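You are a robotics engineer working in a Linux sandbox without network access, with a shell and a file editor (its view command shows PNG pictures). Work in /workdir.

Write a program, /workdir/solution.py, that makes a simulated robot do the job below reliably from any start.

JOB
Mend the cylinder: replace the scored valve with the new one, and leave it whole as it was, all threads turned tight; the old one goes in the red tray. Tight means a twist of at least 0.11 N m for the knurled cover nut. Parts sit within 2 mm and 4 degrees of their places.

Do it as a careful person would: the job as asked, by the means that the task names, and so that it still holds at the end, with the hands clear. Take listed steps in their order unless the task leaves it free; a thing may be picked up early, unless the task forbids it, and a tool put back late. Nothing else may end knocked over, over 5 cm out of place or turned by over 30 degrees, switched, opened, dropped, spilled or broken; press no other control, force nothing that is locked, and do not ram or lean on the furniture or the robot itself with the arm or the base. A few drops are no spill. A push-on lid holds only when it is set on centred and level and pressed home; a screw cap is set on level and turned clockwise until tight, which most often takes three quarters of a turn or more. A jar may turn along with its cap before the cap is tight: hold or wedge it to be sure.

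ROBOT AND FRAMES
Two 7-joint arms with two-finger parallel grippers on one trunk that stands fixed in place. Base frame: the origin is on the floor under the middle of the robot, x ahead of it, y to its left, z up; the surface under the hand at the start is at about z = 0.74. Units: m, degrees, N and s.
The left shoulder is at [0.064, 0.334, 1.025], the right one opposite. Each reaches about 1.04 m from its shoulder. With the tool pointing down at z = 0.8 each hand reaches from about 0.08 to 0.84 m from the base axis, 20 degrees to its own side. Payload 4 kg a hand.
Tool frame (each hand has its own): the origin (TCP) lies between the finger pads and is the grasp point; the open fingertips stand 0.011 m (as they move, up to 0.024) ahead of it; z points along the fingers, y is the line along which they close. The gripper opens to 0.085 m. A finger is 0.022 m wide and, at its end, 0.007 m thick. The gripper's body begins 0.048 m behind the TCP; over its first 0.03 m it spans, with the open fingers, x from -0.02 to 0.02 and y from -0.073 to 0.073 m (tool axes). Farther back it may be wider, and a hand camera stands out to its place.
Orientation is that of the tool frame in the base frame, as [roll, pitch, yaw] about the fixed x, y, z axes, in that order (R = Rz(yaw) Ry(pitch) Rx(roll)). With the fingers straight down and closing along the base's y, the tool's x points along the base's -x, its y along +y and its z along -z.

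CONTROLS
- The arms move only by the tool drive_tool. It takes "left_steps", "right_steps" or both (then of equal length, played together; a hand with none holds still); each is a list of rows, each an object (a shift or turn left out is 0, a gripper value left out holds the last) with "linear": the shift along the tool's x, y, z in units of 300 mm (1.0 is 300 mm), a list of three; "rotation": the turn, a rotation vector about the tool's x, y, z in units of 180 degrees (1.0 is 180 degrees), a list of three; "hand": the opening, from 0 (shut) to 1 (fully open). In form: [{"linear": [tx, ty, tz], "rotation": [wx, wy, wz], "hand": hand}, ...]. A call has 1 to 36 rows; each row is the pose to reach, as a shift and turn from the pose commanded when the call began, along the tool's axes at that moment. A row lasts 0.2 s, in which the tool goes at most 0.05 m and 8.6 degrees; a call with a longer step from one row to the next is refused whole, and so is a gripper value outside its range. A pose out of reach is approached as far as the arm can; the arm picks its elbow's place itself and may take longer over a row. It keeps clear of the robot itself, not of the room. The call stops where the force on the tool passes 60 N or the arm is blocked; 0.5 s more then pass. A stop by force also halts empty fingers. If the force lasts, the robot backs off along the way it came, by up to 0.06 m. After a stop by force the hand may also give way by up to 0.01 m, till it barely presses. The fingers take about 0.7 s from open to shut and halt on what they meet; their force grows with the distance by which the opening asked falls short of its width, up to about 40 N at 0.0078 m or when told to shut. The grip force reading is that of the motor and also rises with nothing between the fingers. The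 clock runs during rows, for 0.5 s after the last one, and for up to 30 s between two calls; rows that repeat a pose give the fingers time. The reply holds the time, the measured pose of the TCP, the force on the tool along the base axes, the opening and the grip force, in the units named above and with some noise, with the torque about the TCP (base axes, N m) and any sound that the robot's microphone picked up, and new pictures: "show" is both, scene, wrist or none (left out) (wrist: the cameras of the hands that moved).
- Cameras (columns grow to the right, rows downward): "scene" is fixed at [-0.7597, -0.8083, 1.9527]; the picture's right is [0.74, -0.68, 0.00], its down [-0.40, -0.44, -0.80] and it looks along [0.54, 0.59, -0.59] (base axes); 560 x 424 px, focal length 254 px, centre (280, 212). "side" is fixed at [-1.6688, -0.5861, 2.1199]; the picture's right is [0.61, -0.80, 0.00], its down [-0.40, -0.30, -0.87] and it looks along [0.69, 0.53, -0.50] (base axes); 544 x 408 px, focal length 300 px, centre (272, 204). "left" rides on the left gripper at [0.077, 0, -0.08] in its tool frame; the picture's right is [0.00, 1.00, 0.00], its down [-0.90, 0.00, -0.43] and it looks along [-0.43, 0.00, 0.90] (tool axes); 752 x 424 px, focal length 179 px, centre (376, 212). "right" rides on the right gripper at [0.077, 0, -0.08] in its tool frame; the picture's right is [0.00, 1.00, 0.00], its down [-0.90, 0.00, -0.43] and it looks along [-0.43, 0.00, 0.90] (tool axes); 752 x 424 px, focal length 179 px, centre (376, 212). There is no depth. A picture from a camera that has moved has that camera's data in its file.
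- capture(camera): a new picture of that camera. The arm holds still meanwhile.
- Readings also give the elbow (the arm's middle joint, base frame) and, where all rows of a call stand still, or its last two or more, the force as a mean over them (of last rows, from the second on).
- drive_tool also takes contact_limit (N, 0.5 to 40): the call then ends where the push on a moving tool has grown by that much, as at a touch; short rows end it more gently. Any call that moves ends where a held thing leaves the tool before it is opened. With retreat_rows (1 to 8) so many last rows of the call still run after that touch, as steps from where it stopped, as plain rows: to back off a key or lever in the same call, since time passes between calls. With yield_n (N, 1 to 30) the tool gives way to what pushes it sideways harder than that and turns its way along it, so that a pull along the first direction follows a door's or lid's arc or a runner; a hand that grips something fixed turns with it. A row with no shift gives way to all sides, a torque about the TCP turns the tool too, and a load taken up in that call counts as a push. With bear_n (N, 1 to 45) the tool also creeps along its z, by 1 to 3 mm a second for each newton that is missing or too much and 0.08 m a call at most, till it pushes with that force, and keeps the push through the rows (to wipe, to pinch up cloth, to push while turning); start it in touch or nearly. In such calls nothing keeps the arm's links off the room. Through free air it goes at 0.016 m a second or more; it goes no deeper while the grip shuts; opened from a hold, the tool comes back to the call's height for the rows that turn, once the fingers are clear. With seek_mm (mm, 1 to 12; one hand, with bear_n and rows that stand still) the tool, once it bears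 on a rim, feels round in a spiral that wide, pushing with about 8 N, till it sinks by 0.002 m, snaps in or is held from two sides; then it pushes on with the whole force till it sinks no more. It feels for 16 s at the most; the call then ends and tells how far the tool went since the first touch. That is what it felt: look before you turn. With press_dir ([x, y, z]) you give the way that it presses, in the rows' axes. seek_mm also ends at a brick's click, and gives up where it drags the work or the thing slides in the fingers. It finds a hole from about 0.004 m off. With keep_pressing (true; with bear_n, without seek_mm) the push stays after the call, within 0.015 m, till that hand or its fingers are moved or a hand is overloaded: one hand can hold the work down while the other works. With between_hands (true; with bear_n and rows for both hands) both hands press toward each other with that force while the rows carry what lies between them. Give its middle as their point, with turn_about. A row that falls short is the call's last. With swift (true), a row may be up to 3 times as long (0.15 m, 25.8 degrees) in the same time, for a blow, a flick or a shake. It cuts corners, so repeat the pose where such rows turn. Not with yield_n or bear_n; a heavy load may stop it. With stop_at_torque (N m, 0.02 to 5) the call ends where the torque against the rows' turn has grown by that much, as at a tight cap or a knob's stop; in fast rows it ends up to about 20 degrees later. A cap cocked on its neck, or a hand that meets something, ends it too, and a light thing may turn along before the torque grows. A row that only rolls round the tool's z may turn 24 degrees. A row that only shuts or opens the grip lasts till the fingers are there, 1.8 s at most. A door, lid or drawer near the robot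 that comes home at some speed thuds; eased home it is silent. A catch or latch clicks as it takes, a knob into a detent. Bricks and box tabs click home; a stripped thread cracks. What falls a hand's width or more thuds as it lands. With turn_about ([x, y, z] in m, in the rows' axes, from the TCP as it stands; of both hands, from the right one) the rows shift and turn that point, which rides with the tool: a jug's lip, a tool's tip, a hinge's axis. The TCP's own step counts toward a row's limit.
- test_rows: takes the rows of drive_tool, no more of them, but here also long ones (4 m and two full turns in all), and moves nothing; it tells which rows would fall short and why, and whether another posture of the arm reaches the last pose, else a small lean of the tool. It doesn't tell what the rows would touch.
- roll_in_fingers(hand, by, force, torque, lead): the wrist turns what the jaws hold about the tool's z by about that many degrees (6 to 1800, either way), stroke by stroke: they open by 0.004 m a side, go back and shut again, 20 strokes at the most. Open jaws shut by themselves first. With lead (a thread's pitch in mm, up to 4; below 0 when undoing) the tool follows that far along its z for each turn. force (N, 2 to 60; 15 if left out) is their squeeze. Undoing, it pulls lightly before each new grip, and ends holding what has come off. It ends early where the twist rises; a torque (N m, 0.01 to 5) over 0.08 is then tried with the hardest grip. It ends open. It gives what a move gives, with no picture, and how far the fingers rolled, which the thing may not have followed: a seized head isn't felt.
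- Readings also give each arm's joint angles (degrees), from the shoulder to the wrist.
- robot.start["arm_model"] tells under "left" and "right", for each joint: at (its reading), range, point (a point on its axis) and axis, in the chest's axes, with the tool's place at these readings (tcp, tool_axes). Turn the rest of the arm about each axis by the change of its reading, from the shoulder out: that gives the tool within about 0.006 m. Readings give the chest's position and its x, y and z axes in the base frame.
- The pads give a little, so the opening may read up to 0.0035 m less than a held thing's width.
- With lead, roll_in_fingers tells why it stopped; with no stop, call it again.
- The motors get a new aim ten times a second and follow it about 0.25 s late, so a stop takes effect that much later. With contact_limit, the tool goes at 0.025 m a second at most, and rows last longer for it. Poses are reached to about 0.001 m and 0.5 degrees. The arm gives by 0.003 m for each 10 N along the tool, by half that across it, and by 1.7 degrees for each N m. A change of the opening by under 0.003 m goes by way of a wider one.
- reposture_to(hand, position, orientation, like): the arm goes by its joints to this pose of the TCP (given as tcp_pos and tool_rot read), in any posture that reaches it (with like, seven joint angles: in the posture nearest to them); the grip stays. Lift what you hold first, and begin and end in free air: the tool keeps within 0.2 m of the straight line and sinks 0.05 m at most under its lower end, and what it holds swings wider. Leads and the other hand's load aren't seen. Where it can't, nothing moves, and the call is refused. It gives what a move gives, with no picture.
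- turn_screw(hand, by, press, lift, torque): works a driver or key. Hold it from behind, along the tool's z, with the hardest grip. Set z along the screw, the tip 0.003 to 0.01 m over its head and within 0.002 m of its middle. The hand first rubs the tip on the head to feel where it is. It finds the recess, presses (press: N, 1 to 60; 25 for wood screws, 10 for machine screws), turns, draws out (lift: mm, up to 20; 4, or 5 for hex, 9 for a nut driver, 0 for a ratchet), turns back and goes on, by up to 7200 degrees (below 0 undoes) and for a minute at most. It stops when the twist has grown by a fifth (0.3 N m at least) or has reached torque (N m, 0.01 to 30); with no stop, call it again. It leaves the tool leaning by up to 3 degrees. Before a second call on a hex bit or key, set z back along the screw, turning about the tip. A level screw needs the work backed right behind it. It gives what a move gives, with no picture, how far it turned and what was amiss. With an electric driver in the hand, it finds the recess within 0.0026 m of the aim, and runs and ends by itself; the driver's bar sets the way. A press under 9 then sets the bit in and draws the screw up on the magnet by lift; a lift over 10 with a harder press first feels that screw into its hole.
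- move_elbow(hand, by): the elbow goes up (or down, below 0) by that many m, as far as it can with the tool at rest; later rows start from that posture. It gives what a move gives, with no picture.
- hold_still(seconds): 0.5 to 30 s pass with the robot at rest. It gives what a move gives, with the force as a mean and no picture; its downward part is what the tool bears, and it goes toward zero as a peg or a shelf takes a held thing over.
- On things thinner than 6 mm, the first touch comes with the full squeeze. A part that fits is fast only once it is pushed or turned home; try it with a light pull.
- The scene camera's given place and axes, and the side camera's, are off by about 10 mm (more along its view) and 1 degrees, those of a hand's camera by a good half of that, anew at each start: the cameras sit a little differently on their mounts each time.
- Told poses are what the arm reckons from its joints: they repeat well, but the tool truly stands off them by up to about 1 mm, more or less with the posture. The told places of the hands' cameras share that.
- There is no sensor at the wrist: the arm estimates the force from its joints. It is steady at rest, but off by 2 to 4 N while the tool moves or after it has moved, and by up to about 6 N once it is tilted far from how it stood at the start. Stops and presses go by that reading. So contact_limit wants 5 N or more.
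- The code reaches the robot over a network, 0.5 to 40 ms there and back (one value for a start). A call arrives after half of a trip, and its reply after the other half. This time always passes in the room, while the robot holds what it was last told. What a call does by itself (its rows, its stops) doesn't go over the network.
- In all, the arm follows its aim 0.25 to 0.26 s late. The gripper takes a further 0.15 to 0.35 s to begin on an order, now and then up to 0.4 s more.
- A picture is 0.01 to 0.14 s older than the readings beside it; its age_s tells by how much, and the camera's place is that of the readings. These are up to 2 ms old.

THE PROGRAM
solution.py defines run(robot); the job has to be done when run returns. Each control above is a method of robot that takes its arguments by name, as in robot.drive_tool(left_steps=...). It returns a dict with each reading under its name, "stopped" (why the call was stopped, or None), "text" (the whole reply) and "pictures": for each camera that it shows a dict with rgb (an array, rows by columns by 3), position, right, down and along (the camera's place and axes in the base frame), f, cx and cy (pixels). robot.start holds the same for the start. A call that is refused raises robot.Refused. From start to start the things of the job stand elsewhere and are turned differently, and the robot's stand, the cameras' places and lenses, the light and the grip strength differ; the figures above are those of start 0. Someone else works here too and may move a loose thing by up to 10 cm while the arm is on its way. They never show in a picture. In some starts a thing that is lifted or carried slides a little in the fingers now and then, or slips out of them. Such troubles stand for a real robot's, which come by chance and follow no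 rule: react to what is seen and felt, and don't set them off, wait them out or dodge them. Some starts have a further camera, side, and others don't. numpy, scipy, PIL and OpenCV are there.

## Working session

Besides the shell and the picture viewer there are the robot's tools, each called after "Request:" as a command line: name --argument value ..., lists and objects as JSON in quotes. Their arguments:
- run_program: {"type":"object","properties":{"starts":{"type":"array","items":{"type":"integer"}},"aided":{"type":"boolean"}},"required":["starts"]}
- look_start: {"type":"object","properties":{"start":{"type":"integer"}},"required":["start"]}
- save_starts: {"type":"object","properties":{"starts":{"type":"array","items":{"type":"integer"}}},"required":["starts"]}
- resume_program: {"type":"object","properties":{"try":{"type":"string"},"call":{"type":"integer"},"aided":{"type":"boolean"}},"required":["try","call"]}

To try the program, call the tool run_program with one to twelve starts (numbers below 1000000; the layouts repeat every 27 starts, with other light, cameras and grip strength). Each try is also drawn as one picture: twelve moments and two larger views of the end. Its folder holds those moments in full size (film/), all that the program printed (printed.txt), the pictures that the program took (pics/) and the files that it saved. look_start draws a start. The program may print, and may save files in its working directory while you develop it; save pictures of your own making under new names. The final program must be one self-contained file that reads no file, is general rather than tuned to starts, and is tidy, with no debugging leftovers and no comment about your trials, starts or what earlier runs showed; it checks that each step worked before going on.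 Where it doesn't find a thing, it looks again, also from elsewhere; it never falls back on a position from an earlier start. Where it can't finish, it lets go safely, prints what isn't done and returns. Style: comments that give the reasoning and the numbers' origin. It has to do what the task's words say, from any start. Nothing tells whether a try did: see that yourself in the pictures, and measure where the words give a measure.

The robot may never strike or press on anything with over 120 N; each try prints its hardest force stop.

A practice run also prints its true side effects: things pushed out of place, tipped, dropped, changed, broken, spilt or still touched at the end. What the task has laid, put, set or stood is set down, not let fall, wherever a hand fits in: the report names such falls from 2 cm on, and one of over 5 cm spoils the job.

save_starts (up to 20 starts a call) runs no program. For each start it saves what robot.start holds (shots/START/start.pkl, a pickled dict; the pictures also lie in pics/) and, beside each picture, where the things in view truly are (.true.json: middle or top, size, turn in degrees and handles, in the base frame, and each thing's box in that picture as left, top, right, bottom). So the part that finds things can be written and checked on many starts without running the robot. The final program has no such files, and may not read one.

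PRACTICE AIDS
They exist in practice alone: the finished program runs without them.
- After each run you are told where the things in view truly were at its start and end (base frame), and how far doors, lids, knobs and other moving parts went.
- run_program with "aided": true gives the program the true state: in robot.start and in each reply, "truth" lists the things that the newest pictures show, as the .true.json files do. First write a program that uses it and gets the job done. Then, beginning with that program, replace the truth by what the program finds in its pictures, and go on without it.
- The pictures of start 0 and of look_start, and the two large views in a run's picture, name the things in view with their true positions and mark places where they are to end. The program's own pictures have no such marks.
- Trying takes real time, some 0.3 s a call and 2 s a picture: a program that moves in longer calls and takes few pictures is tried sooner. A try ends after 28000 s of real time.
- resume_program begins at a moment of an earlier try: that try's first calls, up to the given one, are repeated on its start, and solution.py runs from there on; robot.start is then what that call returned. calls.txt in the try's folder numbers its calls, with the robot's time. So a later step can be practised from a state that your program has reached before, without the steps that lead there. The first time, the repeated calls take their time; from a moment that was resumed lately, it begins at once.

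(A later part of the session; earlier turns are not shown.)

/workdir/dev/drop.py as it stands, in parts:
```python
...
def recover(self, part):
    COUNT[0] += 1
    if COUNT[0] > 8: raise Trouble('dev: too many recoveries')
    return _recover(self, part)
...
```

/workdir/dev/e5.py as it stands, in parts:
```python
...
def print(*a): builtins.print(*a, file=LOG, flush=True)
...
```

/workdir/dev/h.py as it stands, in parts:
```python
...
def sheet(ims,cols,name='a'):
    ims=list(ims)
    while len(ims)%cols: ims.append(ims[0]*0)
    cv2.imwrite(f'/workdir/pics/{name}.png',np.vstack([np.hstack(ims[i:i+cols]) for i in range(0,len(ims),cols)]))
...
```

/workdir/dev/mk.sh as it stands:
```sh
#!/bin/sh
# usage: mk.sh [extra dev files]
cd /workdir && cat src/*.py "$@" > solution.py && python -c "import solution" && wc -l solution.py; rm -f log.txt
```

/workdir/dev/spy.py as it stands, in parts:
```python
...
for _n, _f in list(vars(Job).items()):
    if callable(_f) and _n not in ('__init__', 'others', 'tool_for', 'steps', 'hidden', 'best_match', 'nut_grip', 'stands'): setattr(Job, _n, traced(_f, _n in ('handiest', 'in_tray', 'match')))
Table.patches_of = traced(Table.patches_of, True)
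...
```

Request:
run_program --starts '[216,217,219,220,222,223,224,225,227,228,230,231]'

```text
start 216: the program ran to its end; ended at 2423 s after 481 calls; force stops 0; side effects: none; picture: runs/027_start216/film.png
truly, at the start (base frame, m): new valve middle [0.555, -0.319, 0.75], turned -166.0 degrees; steam chest cover middle [0.55, -0.47, 0.847], turned -90.0 degrees; knurled cover nut middle [0.516, -0.428, 0.846], turned -90.0 degrees; knurled cover nut middle [0.583, -0.429, 0.846], turned -90.0 degrees; knurled cover nut middle [0.517, -0.511, 0.846], turned -90.0 degrees; knurled cover nut middle [0.584, -0.512, 0.846], turned -90.0 degrees; worn tray top [0.521, -0.608, 0.744], turned 180.0 degrees; ashpan middle [0.531, -0.104, 0.766], turned -90.0 degrees; red tray middle [0.521, -0.608, 0.751], turned 180.0 degrees
truly, at the end (base frame, m): new valve middle [0.55, -0.475, 0.822], turned -90.0 degrees; steam chest cover middle [0.551, -0.47, 0.847], turned -90.0 degrees; knurled cover nut middle [0.516, -0.429, 0.846], turned -111.0 degrees; knurled cover nut middle [0.583, -0.429, 0.846], turned -107.0 degrees; knurled cover nut middle [0.516, -0.512, 0.846], turned -51.0 degrees; knurled cover nut middle [0.584, -0.512, 0.846], turned -81.0 degrees; scored valve middle [0.52, -0.609, 0.754], turned -165.0 degrees; worn tray top [0.521, -0.608, 0.744], turned 180.0 degrees; red tray middle [0.521, -0.608, 0.751], turned 180.0 degrees; firebar middle [0.474, 0.3, 0.761], turned -90.0 degrees; firebar middle [0.496, 0.3, 0.761], turned -90.0 degrees; firebar middle [0.518, 0.3, 0.761], turned -90.0 degrees; firebar middle [0.54, 0.3, 0.761], turned -90.0 degrees; firebar middle [0.562, 0.3, 0.761], turned -90.0 degrees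; steam chest leaflet middle [0.824, -0.522, 0.873], turned -105.0 degrees; firebar rest middle [0.551, 0.3, 0.752], turned -90.0 degrees
Done: the new valve is fitted, the four nuts are tight, and the scored valve is in the red tray.

start 217: the program ran to its end; ended at 2435 s after 435 calls; force stops 0; side effects: none; picture: runs/027_start217/film.png
truly, at the start (base frame, m): new valve middle [0.638, -0.381, 0.75], turned -145.0 degrees; steam chest cover middle [0.6, -0.52, 0.847], turned -90.0 degrees; knurled cover nut middle [0.567, -0.478, 0.846], turned -90.0 degrees; knurled cover nut middle [0.634, -0.478, 0.846], turned -90.0 degrees; knurled cover nut middle [0.567, -0.561, 0.846], turned -90.0 degrees; knurled cover nut middle [0.634, -0.561, 0.846], turned -90.0 degrees; worn tray top [0.474, -0.549, 0.744], turned -169.0 degrees; red tray middle [0.474, -0.549, 0.751], turned -169.0 degrees; ashpan middle [0.581, -0.154, 0.766], turned -90.0 degrees
truly, at the end (base frame, m): new valve middle [0.6, -0.525, 0.822], turned -90.0 degrees; steam chest cover middle [0.601, -0.519, 0.847], turned -90.0 degrees; knurled cover nut middle [0.567, -0.478, 0.846], turned 154.0 degrees; knurled cover nut middle [0.634, -0.478, 0.846], turned -121.0 degrees; knurled cover nut middle [0.567, -0.561, 0.846], turned -16.0 degrees; knurled cover nut middle [0.634, -0.561, 0.846], turned -82.0 degrees; scored valve middle [0.475, -0.553, 0.754], turned -75.0 degrees; worn tray top [0.474, -0.549, 0.744], turned -169.0 degrees; red tray middle [0.474, -0.549, 0.751], turned -169.0 degrees; firebar middle [0.524, 0.25, 0.761], turned -90.0 degrees; firebar middle [0.546, 0.25, 0.761], turned -90.0 degrees; firebar middle [0.568, 0.25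, 0.761], turned -90.0 degrees; firebar middle [0.59, 0.25, 0.761], turned -90.0 degrees; steam chest leaflet middle [0.81, -0.527, 0.873], turned -86.0 degrees; firebar middle [0.612, 0.25, 0.761], turned -90.0 degrees; firebar rest middle [0.601, 0.25, 0.752], turned -90.0 degrees
Done: the new valve is fitted, the four nuts are tight, and the scored valve is in the red tray.

start 219: the program ran to its end; ended at 2337 s after 428 calls; force stops 0; side effects: none; picture: runs/027_start219/film.png
truly, at the start (base frame, m): new valve middle [0.532, -0.282, 0.75], turned -38.0 degrees; steam chest cover middle [0.55, -0.47, 0.847], turned -90.0 degrees; knurled cover nut middle [0.517, -0.428, 0.846], turned -90.0 degrees; knurled cover nut middle [0.584, -0.428, 0.846], turned -90.0 degrees; knurled cover nut middle [0.517, -0.511, 0.846], turned -90.0 degrees; knurled cover nut middle [0.584, -0.511, 0.846], turned -90.0 degrees; worn tray top [0.431, -0.475, 0.744], turned -87.0 degrees; red tray middle [0.431, -0.475, 0.751], turned -87.0 degrees; ashpan middle [0.531, -0.104, 0.766], turned -90.0 degrees
truly, at the end (base frame, m): new valve middle [0.55, -0.475, 0.822], turned -90.0 degrees; steam chest cover middle [0.551, -0.47, 0.847], turned -90.0 degrees; knurled cover nut middle [0.517, -0.428, 0.846], turned 111.0 degrees; knurled cover nut middle [0.584, -0.428, 0.846], turned 157.0 degrees; knurled cover nut middle [0.517, -0.511, 0.846], turned -151.0 degrees; knurled cover nut middle [0.584, -0.511, 0.846], turned -64.0 degrees; scored valve middle [0.431, -0.478, 0.754], turned -90.0 degrees; worn tray top [0.431, -0.475, 0.744], turned -87.0 degrees; red tray middle [0.431, -0.475, 0.751], turned -87.0 degrees; firebar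 middle [0.474, 0.3, 0.761], turned -90.0 degrees; firebar middle [0.496, 0.3, 0.761], turned -90.0 degrees; firebar middle [0.518, 0.3, 0.761], turned -90.0 degrees; firebar middle [0.54, 0.3, 0.761], turned -90.0 degrees; firebar middle [0.562, 0.3, 0.761], turned -90.0 degrees; firebar rest middle [0.551, 0.3, 0.752], turned -90.0 degrees; steam chest leaflet middle [0.806, -0.523, 0.873], turned -74.0 degrees
Done: the new valve is fitted, the four nuts are tight, and the scored valve is in the red tray.

start 220: the program ran to its end; ended at 2628 s after 472 calls; force stops 0; side effects: none; picture: runs/027_start220/film.png
truly, at the start (base frame, m): new valve middle [0.654, -0.315, 0.75], turned 71.0 degrees; steam chest cover middle [0.55, -0.47, 0.847], turned -90.0 degrees; knurled cover nut middle [0.517, -0.428, 0.846], turned -90.0 degrees; knurled cover nut middle [0.584, -0.428, 0.846], turned -90.0 degrees; knurled cover nut middle [0.517, -0.511, 0.846], turned -90.0 degrees; knurled cover nut middle [0.584, -0.511, 0.846], turned -90.0 degrees; worn tray top [0.523, -0.606, 0.744], turned -177.0 degrees; ashpan middle [0.531, -0.104, 0.766], turned -90.0 degrees
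truly, at the end (base frame, m): new valve middle [0.551, -0.475, 0.822], turned -90.0 degrees; steam chest cover middle [0.551, -0.47, 0.847], turned -90.0 degrees; knurled cover nut middle [0.517, -0.428, 0.846], turned -114.0 degrees; knurled cover nut middle [0.584, -0.428, 0.846], turned -104.0 degrees; knurled cover nut middle [0.517, -0.511, 0.846], turned -60.0 degrees; knurled cover nut middle [0.584, -0.511, 0.846], turned -152.0 degrees; scored valve middle [0.524, -0.606, 0.754], turned -150.0 degrees; worn tray top [0.523, -0.606, 0.744], turned -177.0 degrees; red tray middle [0.523, -0.606, 0.751], turned -177.0 degrees; firebar middle [0.474, 0.3, 0.761], turned -90.0 degrees; firebar middle [0.496, 0.3, 0.761], turned -90.0 degrees; firebar middle [0.518, 0.3, 0.761], turned -90.0 degrees; firebar middle [0.54, 0.3, 0.761], turned -90.0 degrees; firebar middle [0.562, 0.3, 0.761], turned -90.0 degrees; firebar rest middle [0.551, 0.3, 0.752], turned -90.0 degrees; steam chest leaflet middle [0.838, -0.445, 0.873], turned -99.0 degrees
Done: the new valve is fitted, the four nuts are tight, and the scored valve is in the red tray.

start 222: the program ran to its end; ended at 2239 s after 376 calls; force stops 0; side effects: none; picture: runs/027_start222/film.png
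truly, at the start (base frame, m): new valve middle [0.406, -0.558, 0.75], turned -174.0 degrees; steam chest cover middle [0.6, -0.47, 0.847], turned -90.0 degrees; knurled cover nut middle [0.567, -0.428, 0.846], turned -90.0 degrees; knurled cover nut middle [0.634, -0.428, 0.846], turned -90.0 degrees; knurled cover nut middle [0.567, -0.511, 0.846], turned -90.0 degrees; knurled cover nut middle [0.634, -0.511, 0.846], turned -90.0 degrees; worn tray top [0.627, -0.605, 0.744], turned -165.0 degrees; red tray middle [0.627, -0.605, 0.751], turned -165.0 degrees; steam chest leaflet middle [0.848, -0.452, 0.873], turned -86.0 degrees; ashpan middle [0.581, -0.104, 0.766], turned -90.0 degrees
truly, at the end (base frame, m): new valve middle [0.6, -0.475, 0.822], turned -90.0 degrees; steam chest cover middle [0.601, -0.47, 0.847], turned -90.0 degrees; knurled cover nut middle [0.567, -0.428, 0.846], turned -118.0 degrees; knurled cover nut middle [0.634, -0.428, 0.846], turned -118.0 degrees; knurled cover nut middle [0.567, -0.511, 0.846], turned -62.0 degrees; knurled cover nut middle [0.634, -0.511, 0.846], turned -102.0 degrees; scored valve middle [0.628, -0.609, 0.754], turned -75.0 degrees; worn tray top [0.627, -0.605, 0.744], turned -165.0 degrees; red tray middle [0.627, -0.605, 0.751], turned -165.0 degrees; steam chest leaflet middle [0.848, -0.452, 0.873], turned -86.0 degrees; firebar middle [0.524, 0.3, 0.761], turned -90.0 degrees; firebar middle [0.546, 0.3, 0.761], turned -90.0 degrees; firebar middle [0.568, 0.3, 0.761], turned -90.0 degrees; firebar middle [0.59, 0.3, 0.761], turned -90.0 degrees; firebar middle [0.612, 0.3, 0.761], turned -90.0 degrees; firebar rest middle [0.601, 0.3, 0.752], turned -90.0 degrees
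Done: the new valve is fitted, the four nuts are tight, and the scored valve is in the red tray.

start 223: the program ran to its end; ended at 2576 s after 399 calls; force stops 0; side effects: none; picture: runs/027_start223/film.png
truly, at the start (base frame, m): new valve middle [0.501, -0.343, 0.75], turned 32.0 degrees; steam chest cover middle [0.55, -0.47, 0.847], turned -90.0 degrees; knurled cover nut middle [0.516, -0.428, 0.846], turned -90.0 degrees; knurled cover nut middle [0.583, -0.429, 0.846], turned -90.0 degrees; knurled cover nut middle [0.517, -0.511, 0.846], turned -90.0 degrees; knurled cover nut middle [0.584, -0.512, 0.846], turned -90.0 degrees; worn tray top [0.477, -0.595, 0.744], turned 149.0 degrees; ashpan middle [0.531, -0.104, 0.766], turned -90.0 degrees; red tray middle [0.477, -0.595, 0.751], turned 149.0 degrees; steel fire arch middle [0.666, 0.078, 0.763], turned 0.0 degrees; copper fire ring middle [0.683, -0.1, 0.752], turned -90.0 degrees; damper middle [0.661, 0.171, 0.754], turned -90.0 degrees; steam chest leaflet middle [0.814, -0.571, 0.873], turned -81.0 degrees; grate leaflet middle [0.885, 0.1, 0.873], turned -90.0 degrees; firebar middle [0.54, 0.3, 0.761], turned -90.0 degrees; firebar middle [0.562, 0.3, 0.761], turned -90.0 degrees
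truly, at the end (base frame, m): new valve middle [0.55, -0.475, 0.822], turned -90.0 degrees; steam chest cover middle [0.55, -0.47, 0.847], turned -90.0 degrees; knurled cover nut middle [0.516, -0.428, 0.846], turned -125.0 degrees; knurled cover nut middle [0.583, -0.428, 0.846], turned -141.0 degrees; knurled cover nut middle [0.517, -0.512, 0.846], turned -58.0 degrees; knurled cover nut middle [0.584, -0.512, 0.846], turned -77.0 degrees; scored valve middle [0.477, -0.598, 0.754], turned -90.0 degrees; worn tray top [0.477, -0.595, 0.744], turned 149.0 degrees; red tray middle [0.477, -0.595, 0.751], turned 149.0 degrees; firebar middle [0.474, 0.3, 0.761], turned -90.0 degrees; firebar middle [0.496, 0.3, 0.761], turned -90.0 degrees; firebar middle [0.518, 0.3, 0.761], turned -90.0 degrees; firebar middle [0.54, 0.3, 0.761], turned -90.0 degrees; firebar middle [0.562, 0.3, 0.761], turned -90.0 degrees; firebar rest middle [0.551, 0.3, 0.752], turned -90.0 degrees; steam chest leaflet middle [0.814, -0.571, 0.873], turned -81.0 degrees
Done: the new valve is fitted, the four nuts are tight, and the scored valve is in the red tray.

start 224: the program ran to its end; ended at 2283 s after 395 calls; force stops 0; side effects: none; picture: runs/027_start224/film.png
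truly, at the start (base frame, m): new valve middle [0.644, -0.336, 0.75], turned -136.0 degrees; steam chest cover middle [0.65, -0.47, 0.847], turned -90.0 degrees; knurled cover nut middle [0.616, -0.428, 0.846], turned -90.0 degrees; knurled cover nut middle [0.683, -0.429, 0.846], turned -90.0 degrees; knurled cover nut middle [0.617, -0.511, 0.846], turned -90.0 degrees; knurled cover nut middle [0.684, -0.512, 0.846], turned -90.0 degrees; worn tray top [0.645, -0.645, 0.744], turned -90.0 degrees; red tray middle [0.645, -0.645, 0.751], turned -90.0 degrees
truly, at the end (base frame, m): new valve middle [0.651, -0.475, 0.822], turned -90.0 degrees; steam chest cover middle [0.651, -0.47, 0.847], turned -90.0 degrees; knurled cover nut middle [0.616, -0.428, 0.846], turned -125.0 degrees; knurled cover nut middle [0.683, -0.428, 0.846], turned -112.0 degrees; knurled cover nut middle [0.617, -0.512, 0.846], turned -104.0 degrees; knurled cover nut middle [0.684, -0.512, 0.846], turned -78.0 degrees; scored valve middle [0.642, -0.645, 0.754], turned 180.0 degrees; worn tray top [0.645, -0.645, 0.744], turned -90.0 degrees; red tray middle [0.645, -0.645, 0.751], turned -90.0 degrees; firebar middle [0.574, 0.3, 0.761], turned -90.0 degrees; firebar middle [0.596, 0.3, 0.761], turned -90.0 degrees; steam chest leaflet middle [0.959, -0.504, 0.873], turned -90.0 degrees; firebar middle [0.618, 0.3, 0.761], turned -90.0 degrees; firebar middle [0.64, 0.3, 0.761], turned -90.0 degrees; firebar middle [0.662, 0.3, 0.761], turned -90.0 degrees; firebar rest middle [0.651, 0.3, 0.752], turned -90.0 degrees
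Done: the new valve is fitted, the four nuts are tight, and the scored valve is in the red tray.

start 225: the program ran to its end; ended at 2313 s after 397 calls; force stops 0; side effects: none; picture: runs/027_start225/film.png
truly, at the start (base frame, m): new valve middle [0.39, -0.331, 0.75], turned 42.0 degrees; steam chest cover middle [0.55, -0.47, 0.847], turned -90.0 degrees; knurled cover nut middle [0.517, -0.428, 0.846], turned -90.0 degrees; knurled cover nut middle [0.584, -0.428, 0.846], turned -90.0 degrees; knurled cover nut middle [0.517, -0.511, 0.846], turned -90.0 degrees; knurled cover nut middle [0.584, -0.511, 0.846], turned -90.0 degrees; worn tray top [0.545, -0.645, 0.744], turned -90.0 degrees; ashpan middle [0.531, -0.104, 0.766], turned -90.0 degrees
truly, at the end (base frame, m): new valve middle [0.551, -0.475, 0.822], turned -90.0 degrees; steam chest cover middle [0.551, -0.47, 0.847], turned -90.0 degrees; knurled cover nut middle [0.517, -0.428, 0.846], turned -119.0 degrees; knurled cover nut middle [0.584, -0.428, 0.846], turned -128.0 degrees; knurled cover nut middle [0.517, -0.511, 0.846], turned -61.0 degrees; knurled cover nut middle [0.584, -0.511, 0.846], turned -80.0 degrees; scored valve middle [0.546, -0.647, 0.754], turned -75.0 degrees; worn tray top [0.545, -0.645, 0.744], turned -90.0 degrees; red tray middle [0.545, -0.645, 0.751], turned -90.0 degrees; firebar middle [0.474, 0.3, 0.761], turned -90.0 degrees; firebar middle [0.496, 0.3, 0.761], turned -90.0 degrees; firebar middle [0.518, 0.3, 0.761], turned -90.0 degrees; firebar middle [0.54, 0.3, 0.761], turned -90.0 degrees; firebar middle [0.562, 0.3, 0.761], turned -90.0 degrees; firebar rest middle [0.551, 0.3, 0.752], turned -90.0 degrees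; damper middle [0.661, 0.172, 0.754], turned -90.0 degrees
Done: the new valve is fitted, the four nuts are tight, and the scored valve is in the red tray.

start 227: the program ran to its end; ended at 2371 s after 412 calls; force stops 0; side effects: none; picture: runs/027_start227/film.png
truly, at the start (base frame, m): new valve middle [0.32, -0.547, 0.75], turned 50.0 degrees; steam chest cover middle [0.55, -0.47, 0.847], turned -90.0 degrees; knurled cover nut middle [0.517, -0.428, 0.846], turned -90.0 degrees; knurled cover nut middle [0.584, -0.428, 0.846], turned -90.0 degrees; knurled cover nut middle [0.517, -0.511, 0.846], turned -90.0 degrees; knurled cover nut middle [0.584, -0.511, 0.846], turned -90.0 degrees; worn tray top [0.682, -0.523, 0.744], turned -10.0 degrees; ashpan middle [0.531, -0.104, 0.766], turned -90.0 degrees; steel fire arch middle [0.666, 0.078, 0.763], turned 0.0 degrees; copper fire ring middle [0.683, -0.1, 0.752], turned -90.0 degrees; damper middle [0.661, 0.172, 0.754], turned -90.0 degrees; grate leaflet middle [0.885, 0.1, 0.873], turned -90.0 degrees
truly, at the end (base frame, m): new valve middle [0.55, -0.475, 0.822], turned -90.0 degrees; steam chest cover middle [0.551, -0.47, 0.847], turned -90.0 degrees; knurled cover nut middle [0.517, -0.428, 0.846], turned -110.0 degrees; knurled cover nut middle [0.584, -0.428, 0.846], turned -106.0 degrees; knurled cover nut middle [0.517, -0.511, 0.846], turned 74.0 degrees; knurled cover nut middle [0.584, -0.511, 0.846], turned -150.0 degrees; scored valve middle [0.68, -0.523, 0.754], turned -135.0 degrees; worn tray top [0.682, -0.523, 0.744], turned -10.0 degrees; red tray middle [0.682, -0.523, 0.751], turned -10.0 degrees; steam chest leaflet middle [0.881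, -0.44, 0.873], turned -90.0 degrees; firebar middle [0.474, 0.3, 0.761], turned -90.0 degrees; firebar middle [0.496, 0.3, 0.761], turned -90.0 degrees; firebar middle [0.518, 0.3, 0.761], turned -90.0 degrees; firebar middle [0.54, 0.3, 0.761], turned -90.0 degrees; firebar middle [0.562, 0.3, 0.761], turned -90.0 degrees; firebar rest middle [0.551, 0.3, 0.752], turned -90.0 degrees
Done: the new valve is fitted, the four nuts are tight, and the scored valve is in the red tray.

start 228: the program ran to its end; ended at 2254 s after 378 calls; force stops 0; side effects: none; picture: runs/027_start228/film.png
truly, at the start (base frame, m): new valve middle [0.513, -0.274, 0.75], turned 142.0 degrees; steam chest cover middle [0.55, -0.47, 0.847], turned -90.0 degrees; knurled cover nut middle [0.517, -0.428, 0.846], turned -90.0 degrees; knurled cover nut middle [0.584, -0.428, 0.846], turned -90.0 degrees; knurled cover nut middle [0.517, -0.511, 0.846], turned -90.0 degrees; knurled cover nut middle [0.584, -0.511, 0.846], turned -90.0 degrees; worn tray top [0.545, -0.645, 0.744], turned -90.0 degrees; ashpan middle [0.531, -0.104, 0.766], turned -90.0 degrees; steel fire arch middle [0.666, 0.078, 0.763], turned 0.0 degrees; copper fire ring middle [0.683, -0.1, 0.752], turned -90.0 degrees; damper middle [0.661, 0.172, 0.754], turned -90.0 degrees; grate leaflet middle [0.885, 0.1, 0.873], turned -90.0 degrees; firebar middle [0.54, 0.3, 0.761], turned -90.0 degrees; firebar middle [0.562, 0.3, 0.761], turned -90.0 degrees; firebar middle [0.518, 0.3, 0.761], turned -90.0 degrees; firebar middle [0.496, 0.3, 0.761], turned -90.0 degrees
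truly, at the end (base frame, m): new valve middle [0.551, -0.475, 0.822], turned -90.0 degrees; steam chest cover middle [0.551, -0.47, 0.847], turned -90.0 degrees; knurled cover nut middle [0.517, -0.428, 0.846], turned -104.0 degrees; knurled cover nut middle [0.584, -0.428, 0.846], turned -135.0 degrees; knurled cover nut middle [0.517, -0.511, 0.846], turned -62.0 degrees; knurled cover nut middle [0.584, -0.511, 0.846], turned -93.0 degrees; scored valve middle [0.547, -0.65, 0.754], turned -75.0 degrees; worn tray top [0.545, -0.645, 0.744], turned -90.0 degrees; red tray middle [0.545, -0.645, 0.751], turned -90.0 degrees; firebar middle [0.474, 0.3, 0.761], turned -90.0 degrees; firebar middle [0.496, 0.3, 0.761], turned -90.0 degrees; firebar middle [0.518, 0.3, 0.761], turned -90.0 degrees; firebar middle [0.54, 0.3, 0.761], turned -90.0 degrees; steam chest leaflet middle [0.81, -0.486, 0.873], turned -86.0 degrees; firebar middle [0.562, 0.3, 0.761], turned -90.0 degrees; firebar rest middle [0.551, 0.3, 0.752], turned -90.0 degrees
Done: the new valve is fitted, the four nuts are tight, and the scored valve is in the red tray.

start 230: the program ran to its end; ended at 2344 s after 435 calls; force stops 0; side effects: none; picture: runs/027_start230/film.png
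truly, at the start (base frame, m): new valve middle [0.367, -0.32, 0.75], turned 130.0 degrees; steam chest cover middle [0.55, -0.47, 0.847], turned -90.0 degrees; knurled cover nut middle [0.517, -0.428, 0.846], turned -90.0 degrees; knurled cover nut middle [0.584, -0.428, 0.846], turned -90.0 degrees; knurled cover nut middle [0.517, -0.511, 0.846], turned -90.0 degrees; knurled cover nut middle [0.584, -0.511, 0.846], turned -90.0 degrees; worn tray top [0.545, -0.645, 0.744], turned -90.0 degrees; ashpan middle [0.531, -0.104, 0.766], turned -90.0 degrees; red tray middle [0.545, -0.645, 0.751], turned -90.0 degrees
truly, at the end (base frame, m): new valve middle [0.551, -0.475, 0.822], turned -90.0 degrees; steam chest cover middle [0.551, -0.47, 0.847], turned -90.0 degrees; knurled cover nut middle [0.517, -0.428, 0.846], turned -119.0 degrees; knurled cover nut middle [0.584, -0.428, 0.846], turned -138.0 degrees; knurled cover nut middle [0.517, -0.511, 0.846], turned -63.0 degrees; knurled cover nut middle [0.584, -0.511, 0.846], turned -91.0 degrees; scored valve middle [0.544, -0.645, 0.754], turned 180.0 degrees; worn tray top [0.545, -0.645, 0.744], turned -90.0 degrees; red tray middle [0.545, -0.645, 0.751], turned -90.0 degrees; firebar middle [0.474, 0.3, 0.761], turned -90.0 degrees; firebar middle [0.496, 0.3, 0.761], turned -90.0 degrees; firebar middle [0.518, 0.3, 0.761], turned -90.0 degrees; firebar middle [0.54, 0.3, 0.761], turned -90.0 degrees; firebar middle [0.562, 0.3, 0.761], turned -90.0 degrees; steam chest leaflet middle [0.83, -0.503, 0.873], turned -91.0 degrees; firebar rest middle [0.551, 0.3, 0.752], turned -90.0 degrees
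Done: the new valve is fitted, the four nuts are tight, and the scored valve is in the red tray.

start 231: the program ran to its end; ended at 2286 s after 409 calls; force stops 0; side effects: none; picture: runs/027_start231/film.png
truly, at the start (base frame, m): new valve middle [0.461, -0.298, 0.75], turned -91.0 degrees; steam chest cover middle [0.55, -0.47, 0.847], turned -90.0 degrees; knurled cover nut middle [0.516, -0.428, 0.846], turned -90.0 degrees; knurled cover nut middle [0.583, -0.429, 0.846], turned -90.0 degrees; knurled cover nut middle [0.517, -0.511, 0.846], turned -90.0 degrees; knurled cover nut middle [0.584, -0.512, 0.846], turned -90.0 degrees; worn tray top [0.424, -0.528, 0.744], turned 12.0 degrees; red tray middle [0.424, -0.528, 0.751], turned 12.0 degrees; ashpan middle [0.531, -0.104, 0.766], turned -90.0 degrees
truly, at the end (base frame, m): new valve middle [0.549, -0.475, 0.822], turned -90.0 degrees; steam chest cover middle [0.55, -0.47, 0.847], turned -90.0 degrees; knurled cover nut middle [0.516, -0.428, 0.846], turned -86.0 degrees; knurled cover nut middle [0.584, -0.428, 0.846], turned -15.0 degrees; knurled cover nut middle [0.517, -0.512, 0.846], turned 174.0 degrees; knurled cover nut middle [0.584, -0.511, 0.846], turned -63.0 degrees; scored valve middle [0.423, -0.53, 0.754], turned -105.0 degrees; worn tray top [0.424, -0.528, 0.744], turned 12.0 degrees; red tray middle [0.424, -0.528, 0.751], turned 12.0 degrees; firebar middle [0.474, 0.3, 0.761], turned -90.0 degrees; firebar middle [0.496, 0.3, 0.761], turned -90.0 degrees; firebar middle [0.518, 0.3, 0.761], turned -90.0 degrees; firebar middle [0.54, 0.3, 0.761], turned -90.0 degrees; firebar middle [0.562, 0.3, 0.761], turned -90.0 degrees; firebar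 rest middle [0.551, 0.3, 0.752], turned -90.0 degrees; damper middle [0.661, 0.171, 0.754], turned -90.0 degrees
Done: the new valve is fitted, the four nuts are tight, and the scored valve is in the red tray.
```

View /workdir/runs/027_start220/film.png

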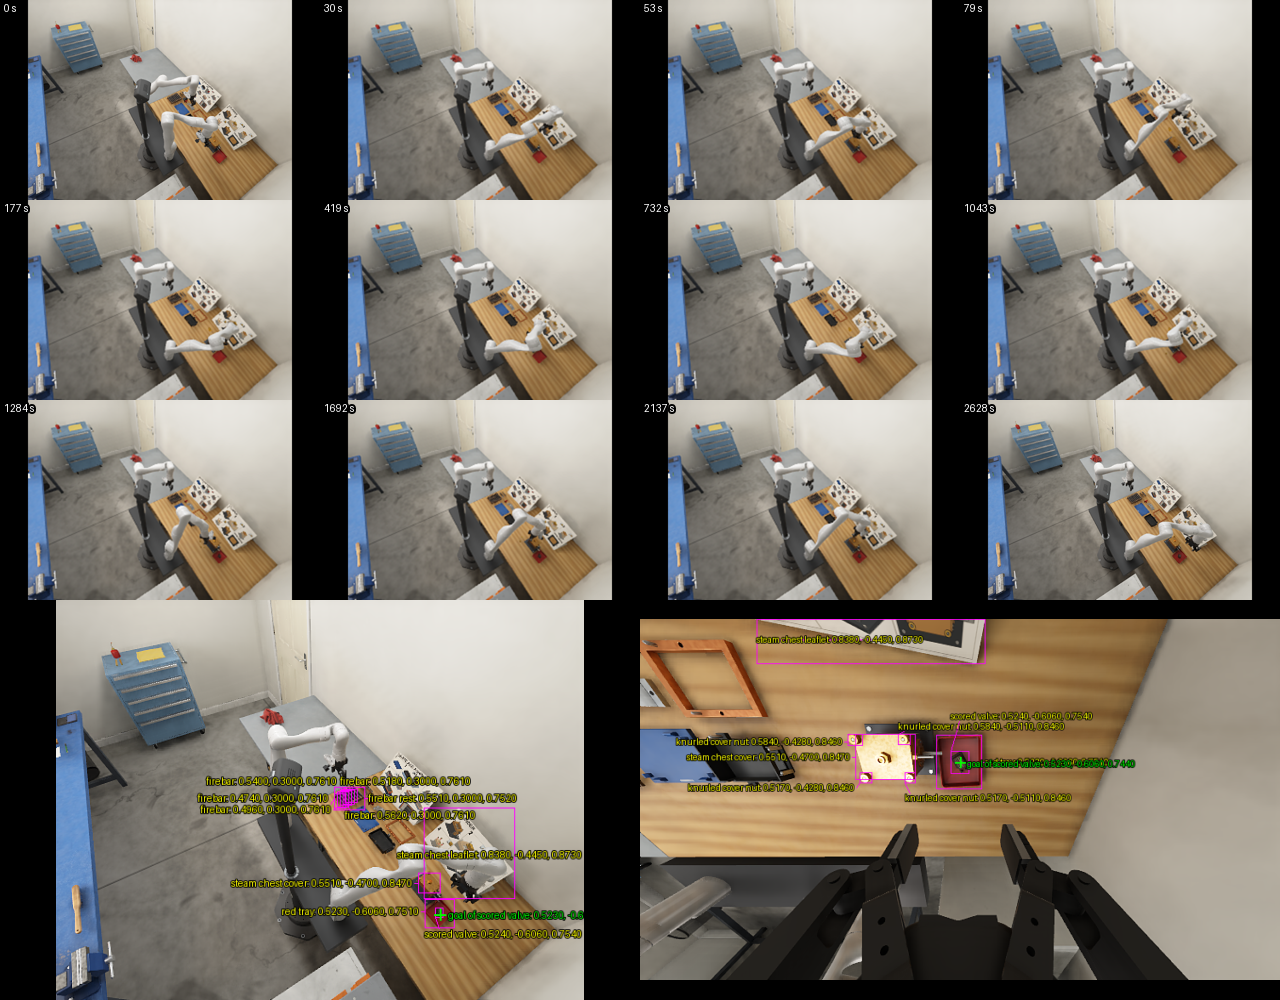

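```bash
cd /workdir && cat dev/s_nut.py; for s in 216 220; do echo $s; cut -c1-400 runs/027_start$s/calls.txt | awk '{print $0}' | grep -c capture; done; head -3 runs/027_start216/calls.txt | cut -c1-200; for d in runs/027_*; do echo -n "$(basename $d) $(grep -n -m1 roll_in $d/calls.txt | cut -d: -f1) $(grep -c capture $d/calls.txt) $(grep -c roll_in $d/calls.txt) $(grep -c move_elbow $d/calls.txt); "; done
```

```text
def steps(job):
    nut = job.nuts[RNG.integers(4)]
    def on_stud(part):
        if not job.lower_on(nut, pose(nut.home[:3, 3] + (0, 0, THREAD), yaw_of(job.arm.aim @ job.hold))): job.park(nut); return False
        job.arm.screw(400, torque=TIGHT); nut.frame, nut.fitted = shift(z=5.2) @ nut.home, True
        job.let_go(nut); log('ONSTUD False')
        return True
    def loop():
        for k in range(20):
            if job.robot.last['t'] > 900: break
            dropping(job, nut, job.park, 'cyl'); dropping(job, nut, on_stud, 'cyl')
            if k == 0: dropping(job, job.new, lambda p: job.travel(shift(z=8) @ lifted(hand_at(job.cylinder[:3, 3] + (-140, 0, 0), 120))) or job.park(p), 'any')
    return [('survey', job.survey), ('loop', loop)]
Job.steps = steps
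216
65
220
65
1 3.0 s drive_tool
2 12.5 s drive_tool
3 13.6 s drive_tool
027_start216 67 65 37 5; 027_start217 63 62 37 0; 027_start219 66 62 36 3; 027_start220 61 65 36 8; 027_start222 65 56 36 0; 027_start223 63 56 39 4; 027_start224 66 56 36 3; 027_start225 59 56 36 3; 027_start227 59 62 36 2; 027_start228 55 56 36 2; 027_start230 67 62 36 2; 027_start231 64 56 36 3; 
```

```bash
cd /workdir && python - <<'EOF'
import glob,itertools
for d in sorted(glob.glob('runs/027_*'))+sorted(glob.glob('runs/018_*')):
    L=[l.split() for l in open(d+'/calls.txt')]
    s=''.join({'capture':'c','roll_in_fingers':'R'}.get(l[3],'') for l in L)
    print(d[5:].replace('_start',' '),' '.join(f'{len(list(g))}' for k,g in itertools.groupby(s) if k=='c'))
EOF
cat dev/sheet.py
```

```text
027 216 14 2 2 2 26 4 4 4 1 1 1 1 3
027 217 14 2 2 2 23 4 4 4 1 1 1 1 3
027 219 14 2 2 2 17 4 10 4 1 1 1 1 3
027 220 14 2 2 2 26 4 4 4 1 1 1 1 3
027 222 14 2 2 2 17 4 4 4 1 1 1 1 3
027 223 14 2 2 2 17 4 4 4 1 1 1 1 3
027 224 14 2 2 2 17 4 4 4 1 1 1 1 3
027 225 14 2 2 2 17 4 4 4 1 1 1 1 3
027 227 14 2 2 2 23 4 4 4 1 1 1 1 3
027 228 14 2 2 2 17 4 4 4 1 1 1 1 3
027 230 14 2 2 2 17 10 4 4 1 1 1 1 3
027 231 14 2 2 2 17 4 4 4 1 1 1 1 3
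018 100 14 2 2 2 23 4 4 4 1 1 1 1 3
018 101 14 2 2 2 17 4 4 4 1 1 1 1 3
018 102 14 2 2 2 17 4 4 4 1 1 1 1 3
018 103 14 2 2 2 17 4 4 4 1 1 1 1 3
018 104 14 2 2 2 17 4 4 4 1 1 1 1 3
018 105 14 11 2 2 25 4 4 18 10 1 1 1 1 3
018 106 14 2 2 2 17 4 4 4 1 1 1 1 3
018 107 14 2 2 2 28 4 4 4 1 1 1 1 3
018 110 14 2 2 2 17 4 4 4 1 1 1 1 3
018 113 14 2 2 2 17 4 4 4 1 1 1 1 3
018 116 14 2 2 2 17 4 4 4 1 1 1 1 3
018 118 14 2 2 2 17 4 4 4 1 1 1 1 3
import sys, glob, cv2, numpy as np, os
run=sys.argv[1]; calls=[int(a) for a in sys.argv[2:]]
caps=[int(l.split()[0]) for l in open(f'runs/{run}/calls.txt') if 'capture' in l]
pics=sorted(p for p in glob.glob(f'runs/{run}/pics/*_right.png'))
print(len(caps),len(pics),pics[:2],pics[-1])
pics=pics[-len(caps):]
out=[]
for c in calls:
    im=cv2.imread(pics[caps.index(c)])[60:340,226:526]
    im=cv2.resize(im,None,fx=1.4,fy=1.4,interpolation=cv2.INTER_CUBIC)
    cv2.putText(im,str(c),(5,18),0,0.6,(255,255,255),2); out.append(im)
while len(out)%4: out.append(0*out[0])
cv2.imwrite('/tmp/sheet.png',np.vstack([np.hstack(out[i:i+4]) for i in range(0,len(out),4)]))
```

```bash
cd /workdir && python - <<'EOF'
import glob,cv2,numpy as np
rows=[]
for run,idx in (('027_start216',range(27,39)),('027_start220',range(27,39))):
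    caps=[int(l.split()[0]) for l in open(f'runs/{run}/calls.txt') if 'capture' in l]
    pics=sorted(glob.glob(f'runs/{run}/pics/*_right.png'))[-len(caps):]
    for i in idx:
        im=cv2.resize(cv2.imread(pics[i])[20:330,176:576],None,fx=.62,fy=.62,interpolation=cv2.INTER_AREA); cv2.putText(im,f'{run[-3:]} {i} #{caps[i]}',(5,14),0,0.5,(0,255,0),1); rows.append(im)
cv2.imwrite('/tmp/sheet.png',np.vstack([np.hstack(rows[i:i+6]) for i in range(0,len(rows),6)]))
EOF
```

```text
(no output)
```

View /tmp/sheet.png

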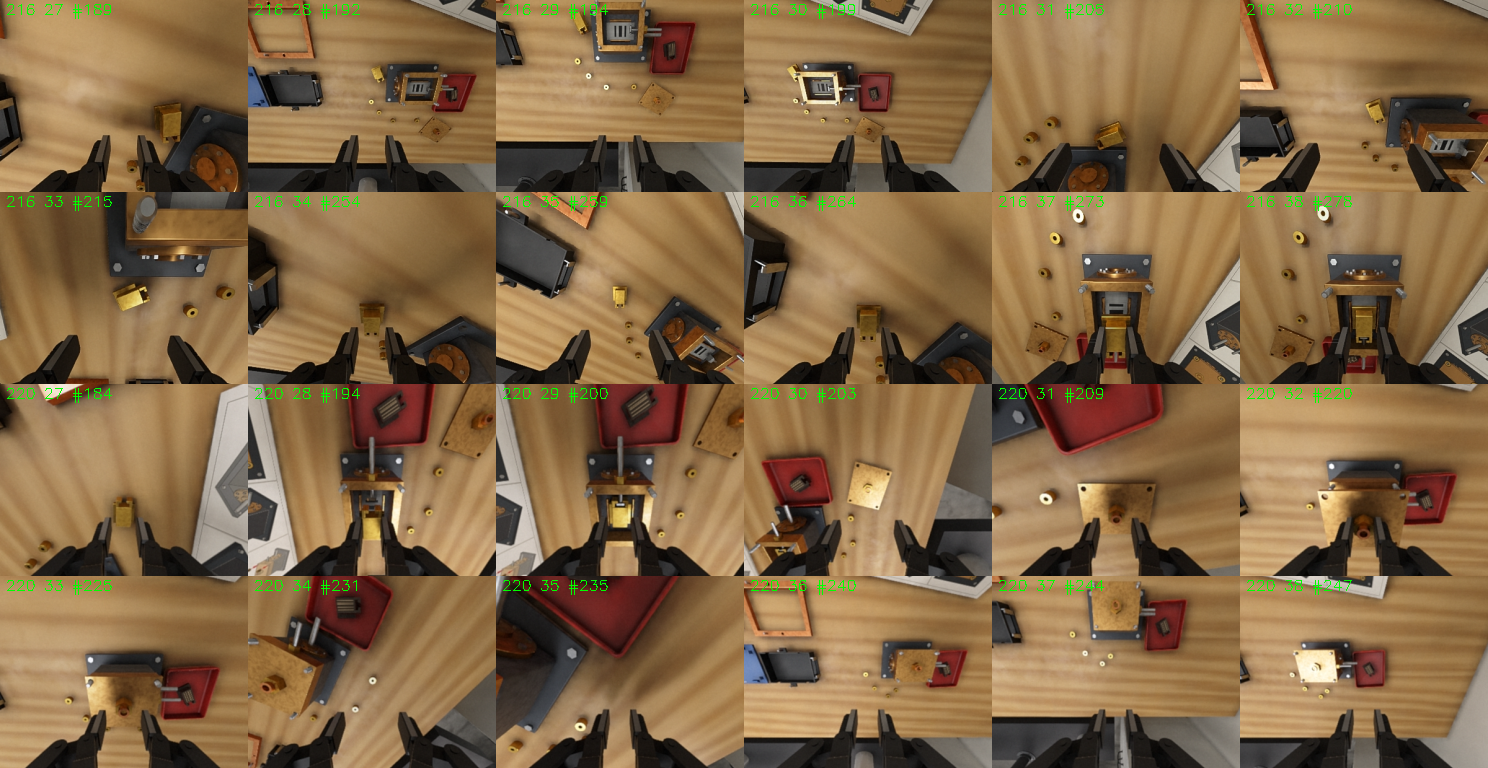

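```bash
cd /workdir && sed -i "s/if COUNT\[0\] > 8: raise/if COUNT[0] > 6 or time.process_time() > 800: raise/" dev/drop.py && sed -i "s/> 900: break/> 1300: break/" dev/s_nut.py && sed -i "s/'others', 'tool_for'/'others', 'steady', 'tool_for'/" dev/spy.py && dev/mk.sh dev/spy.py dev/drop.py dev/s_nut.py
```

```text
1477 solution.py
```

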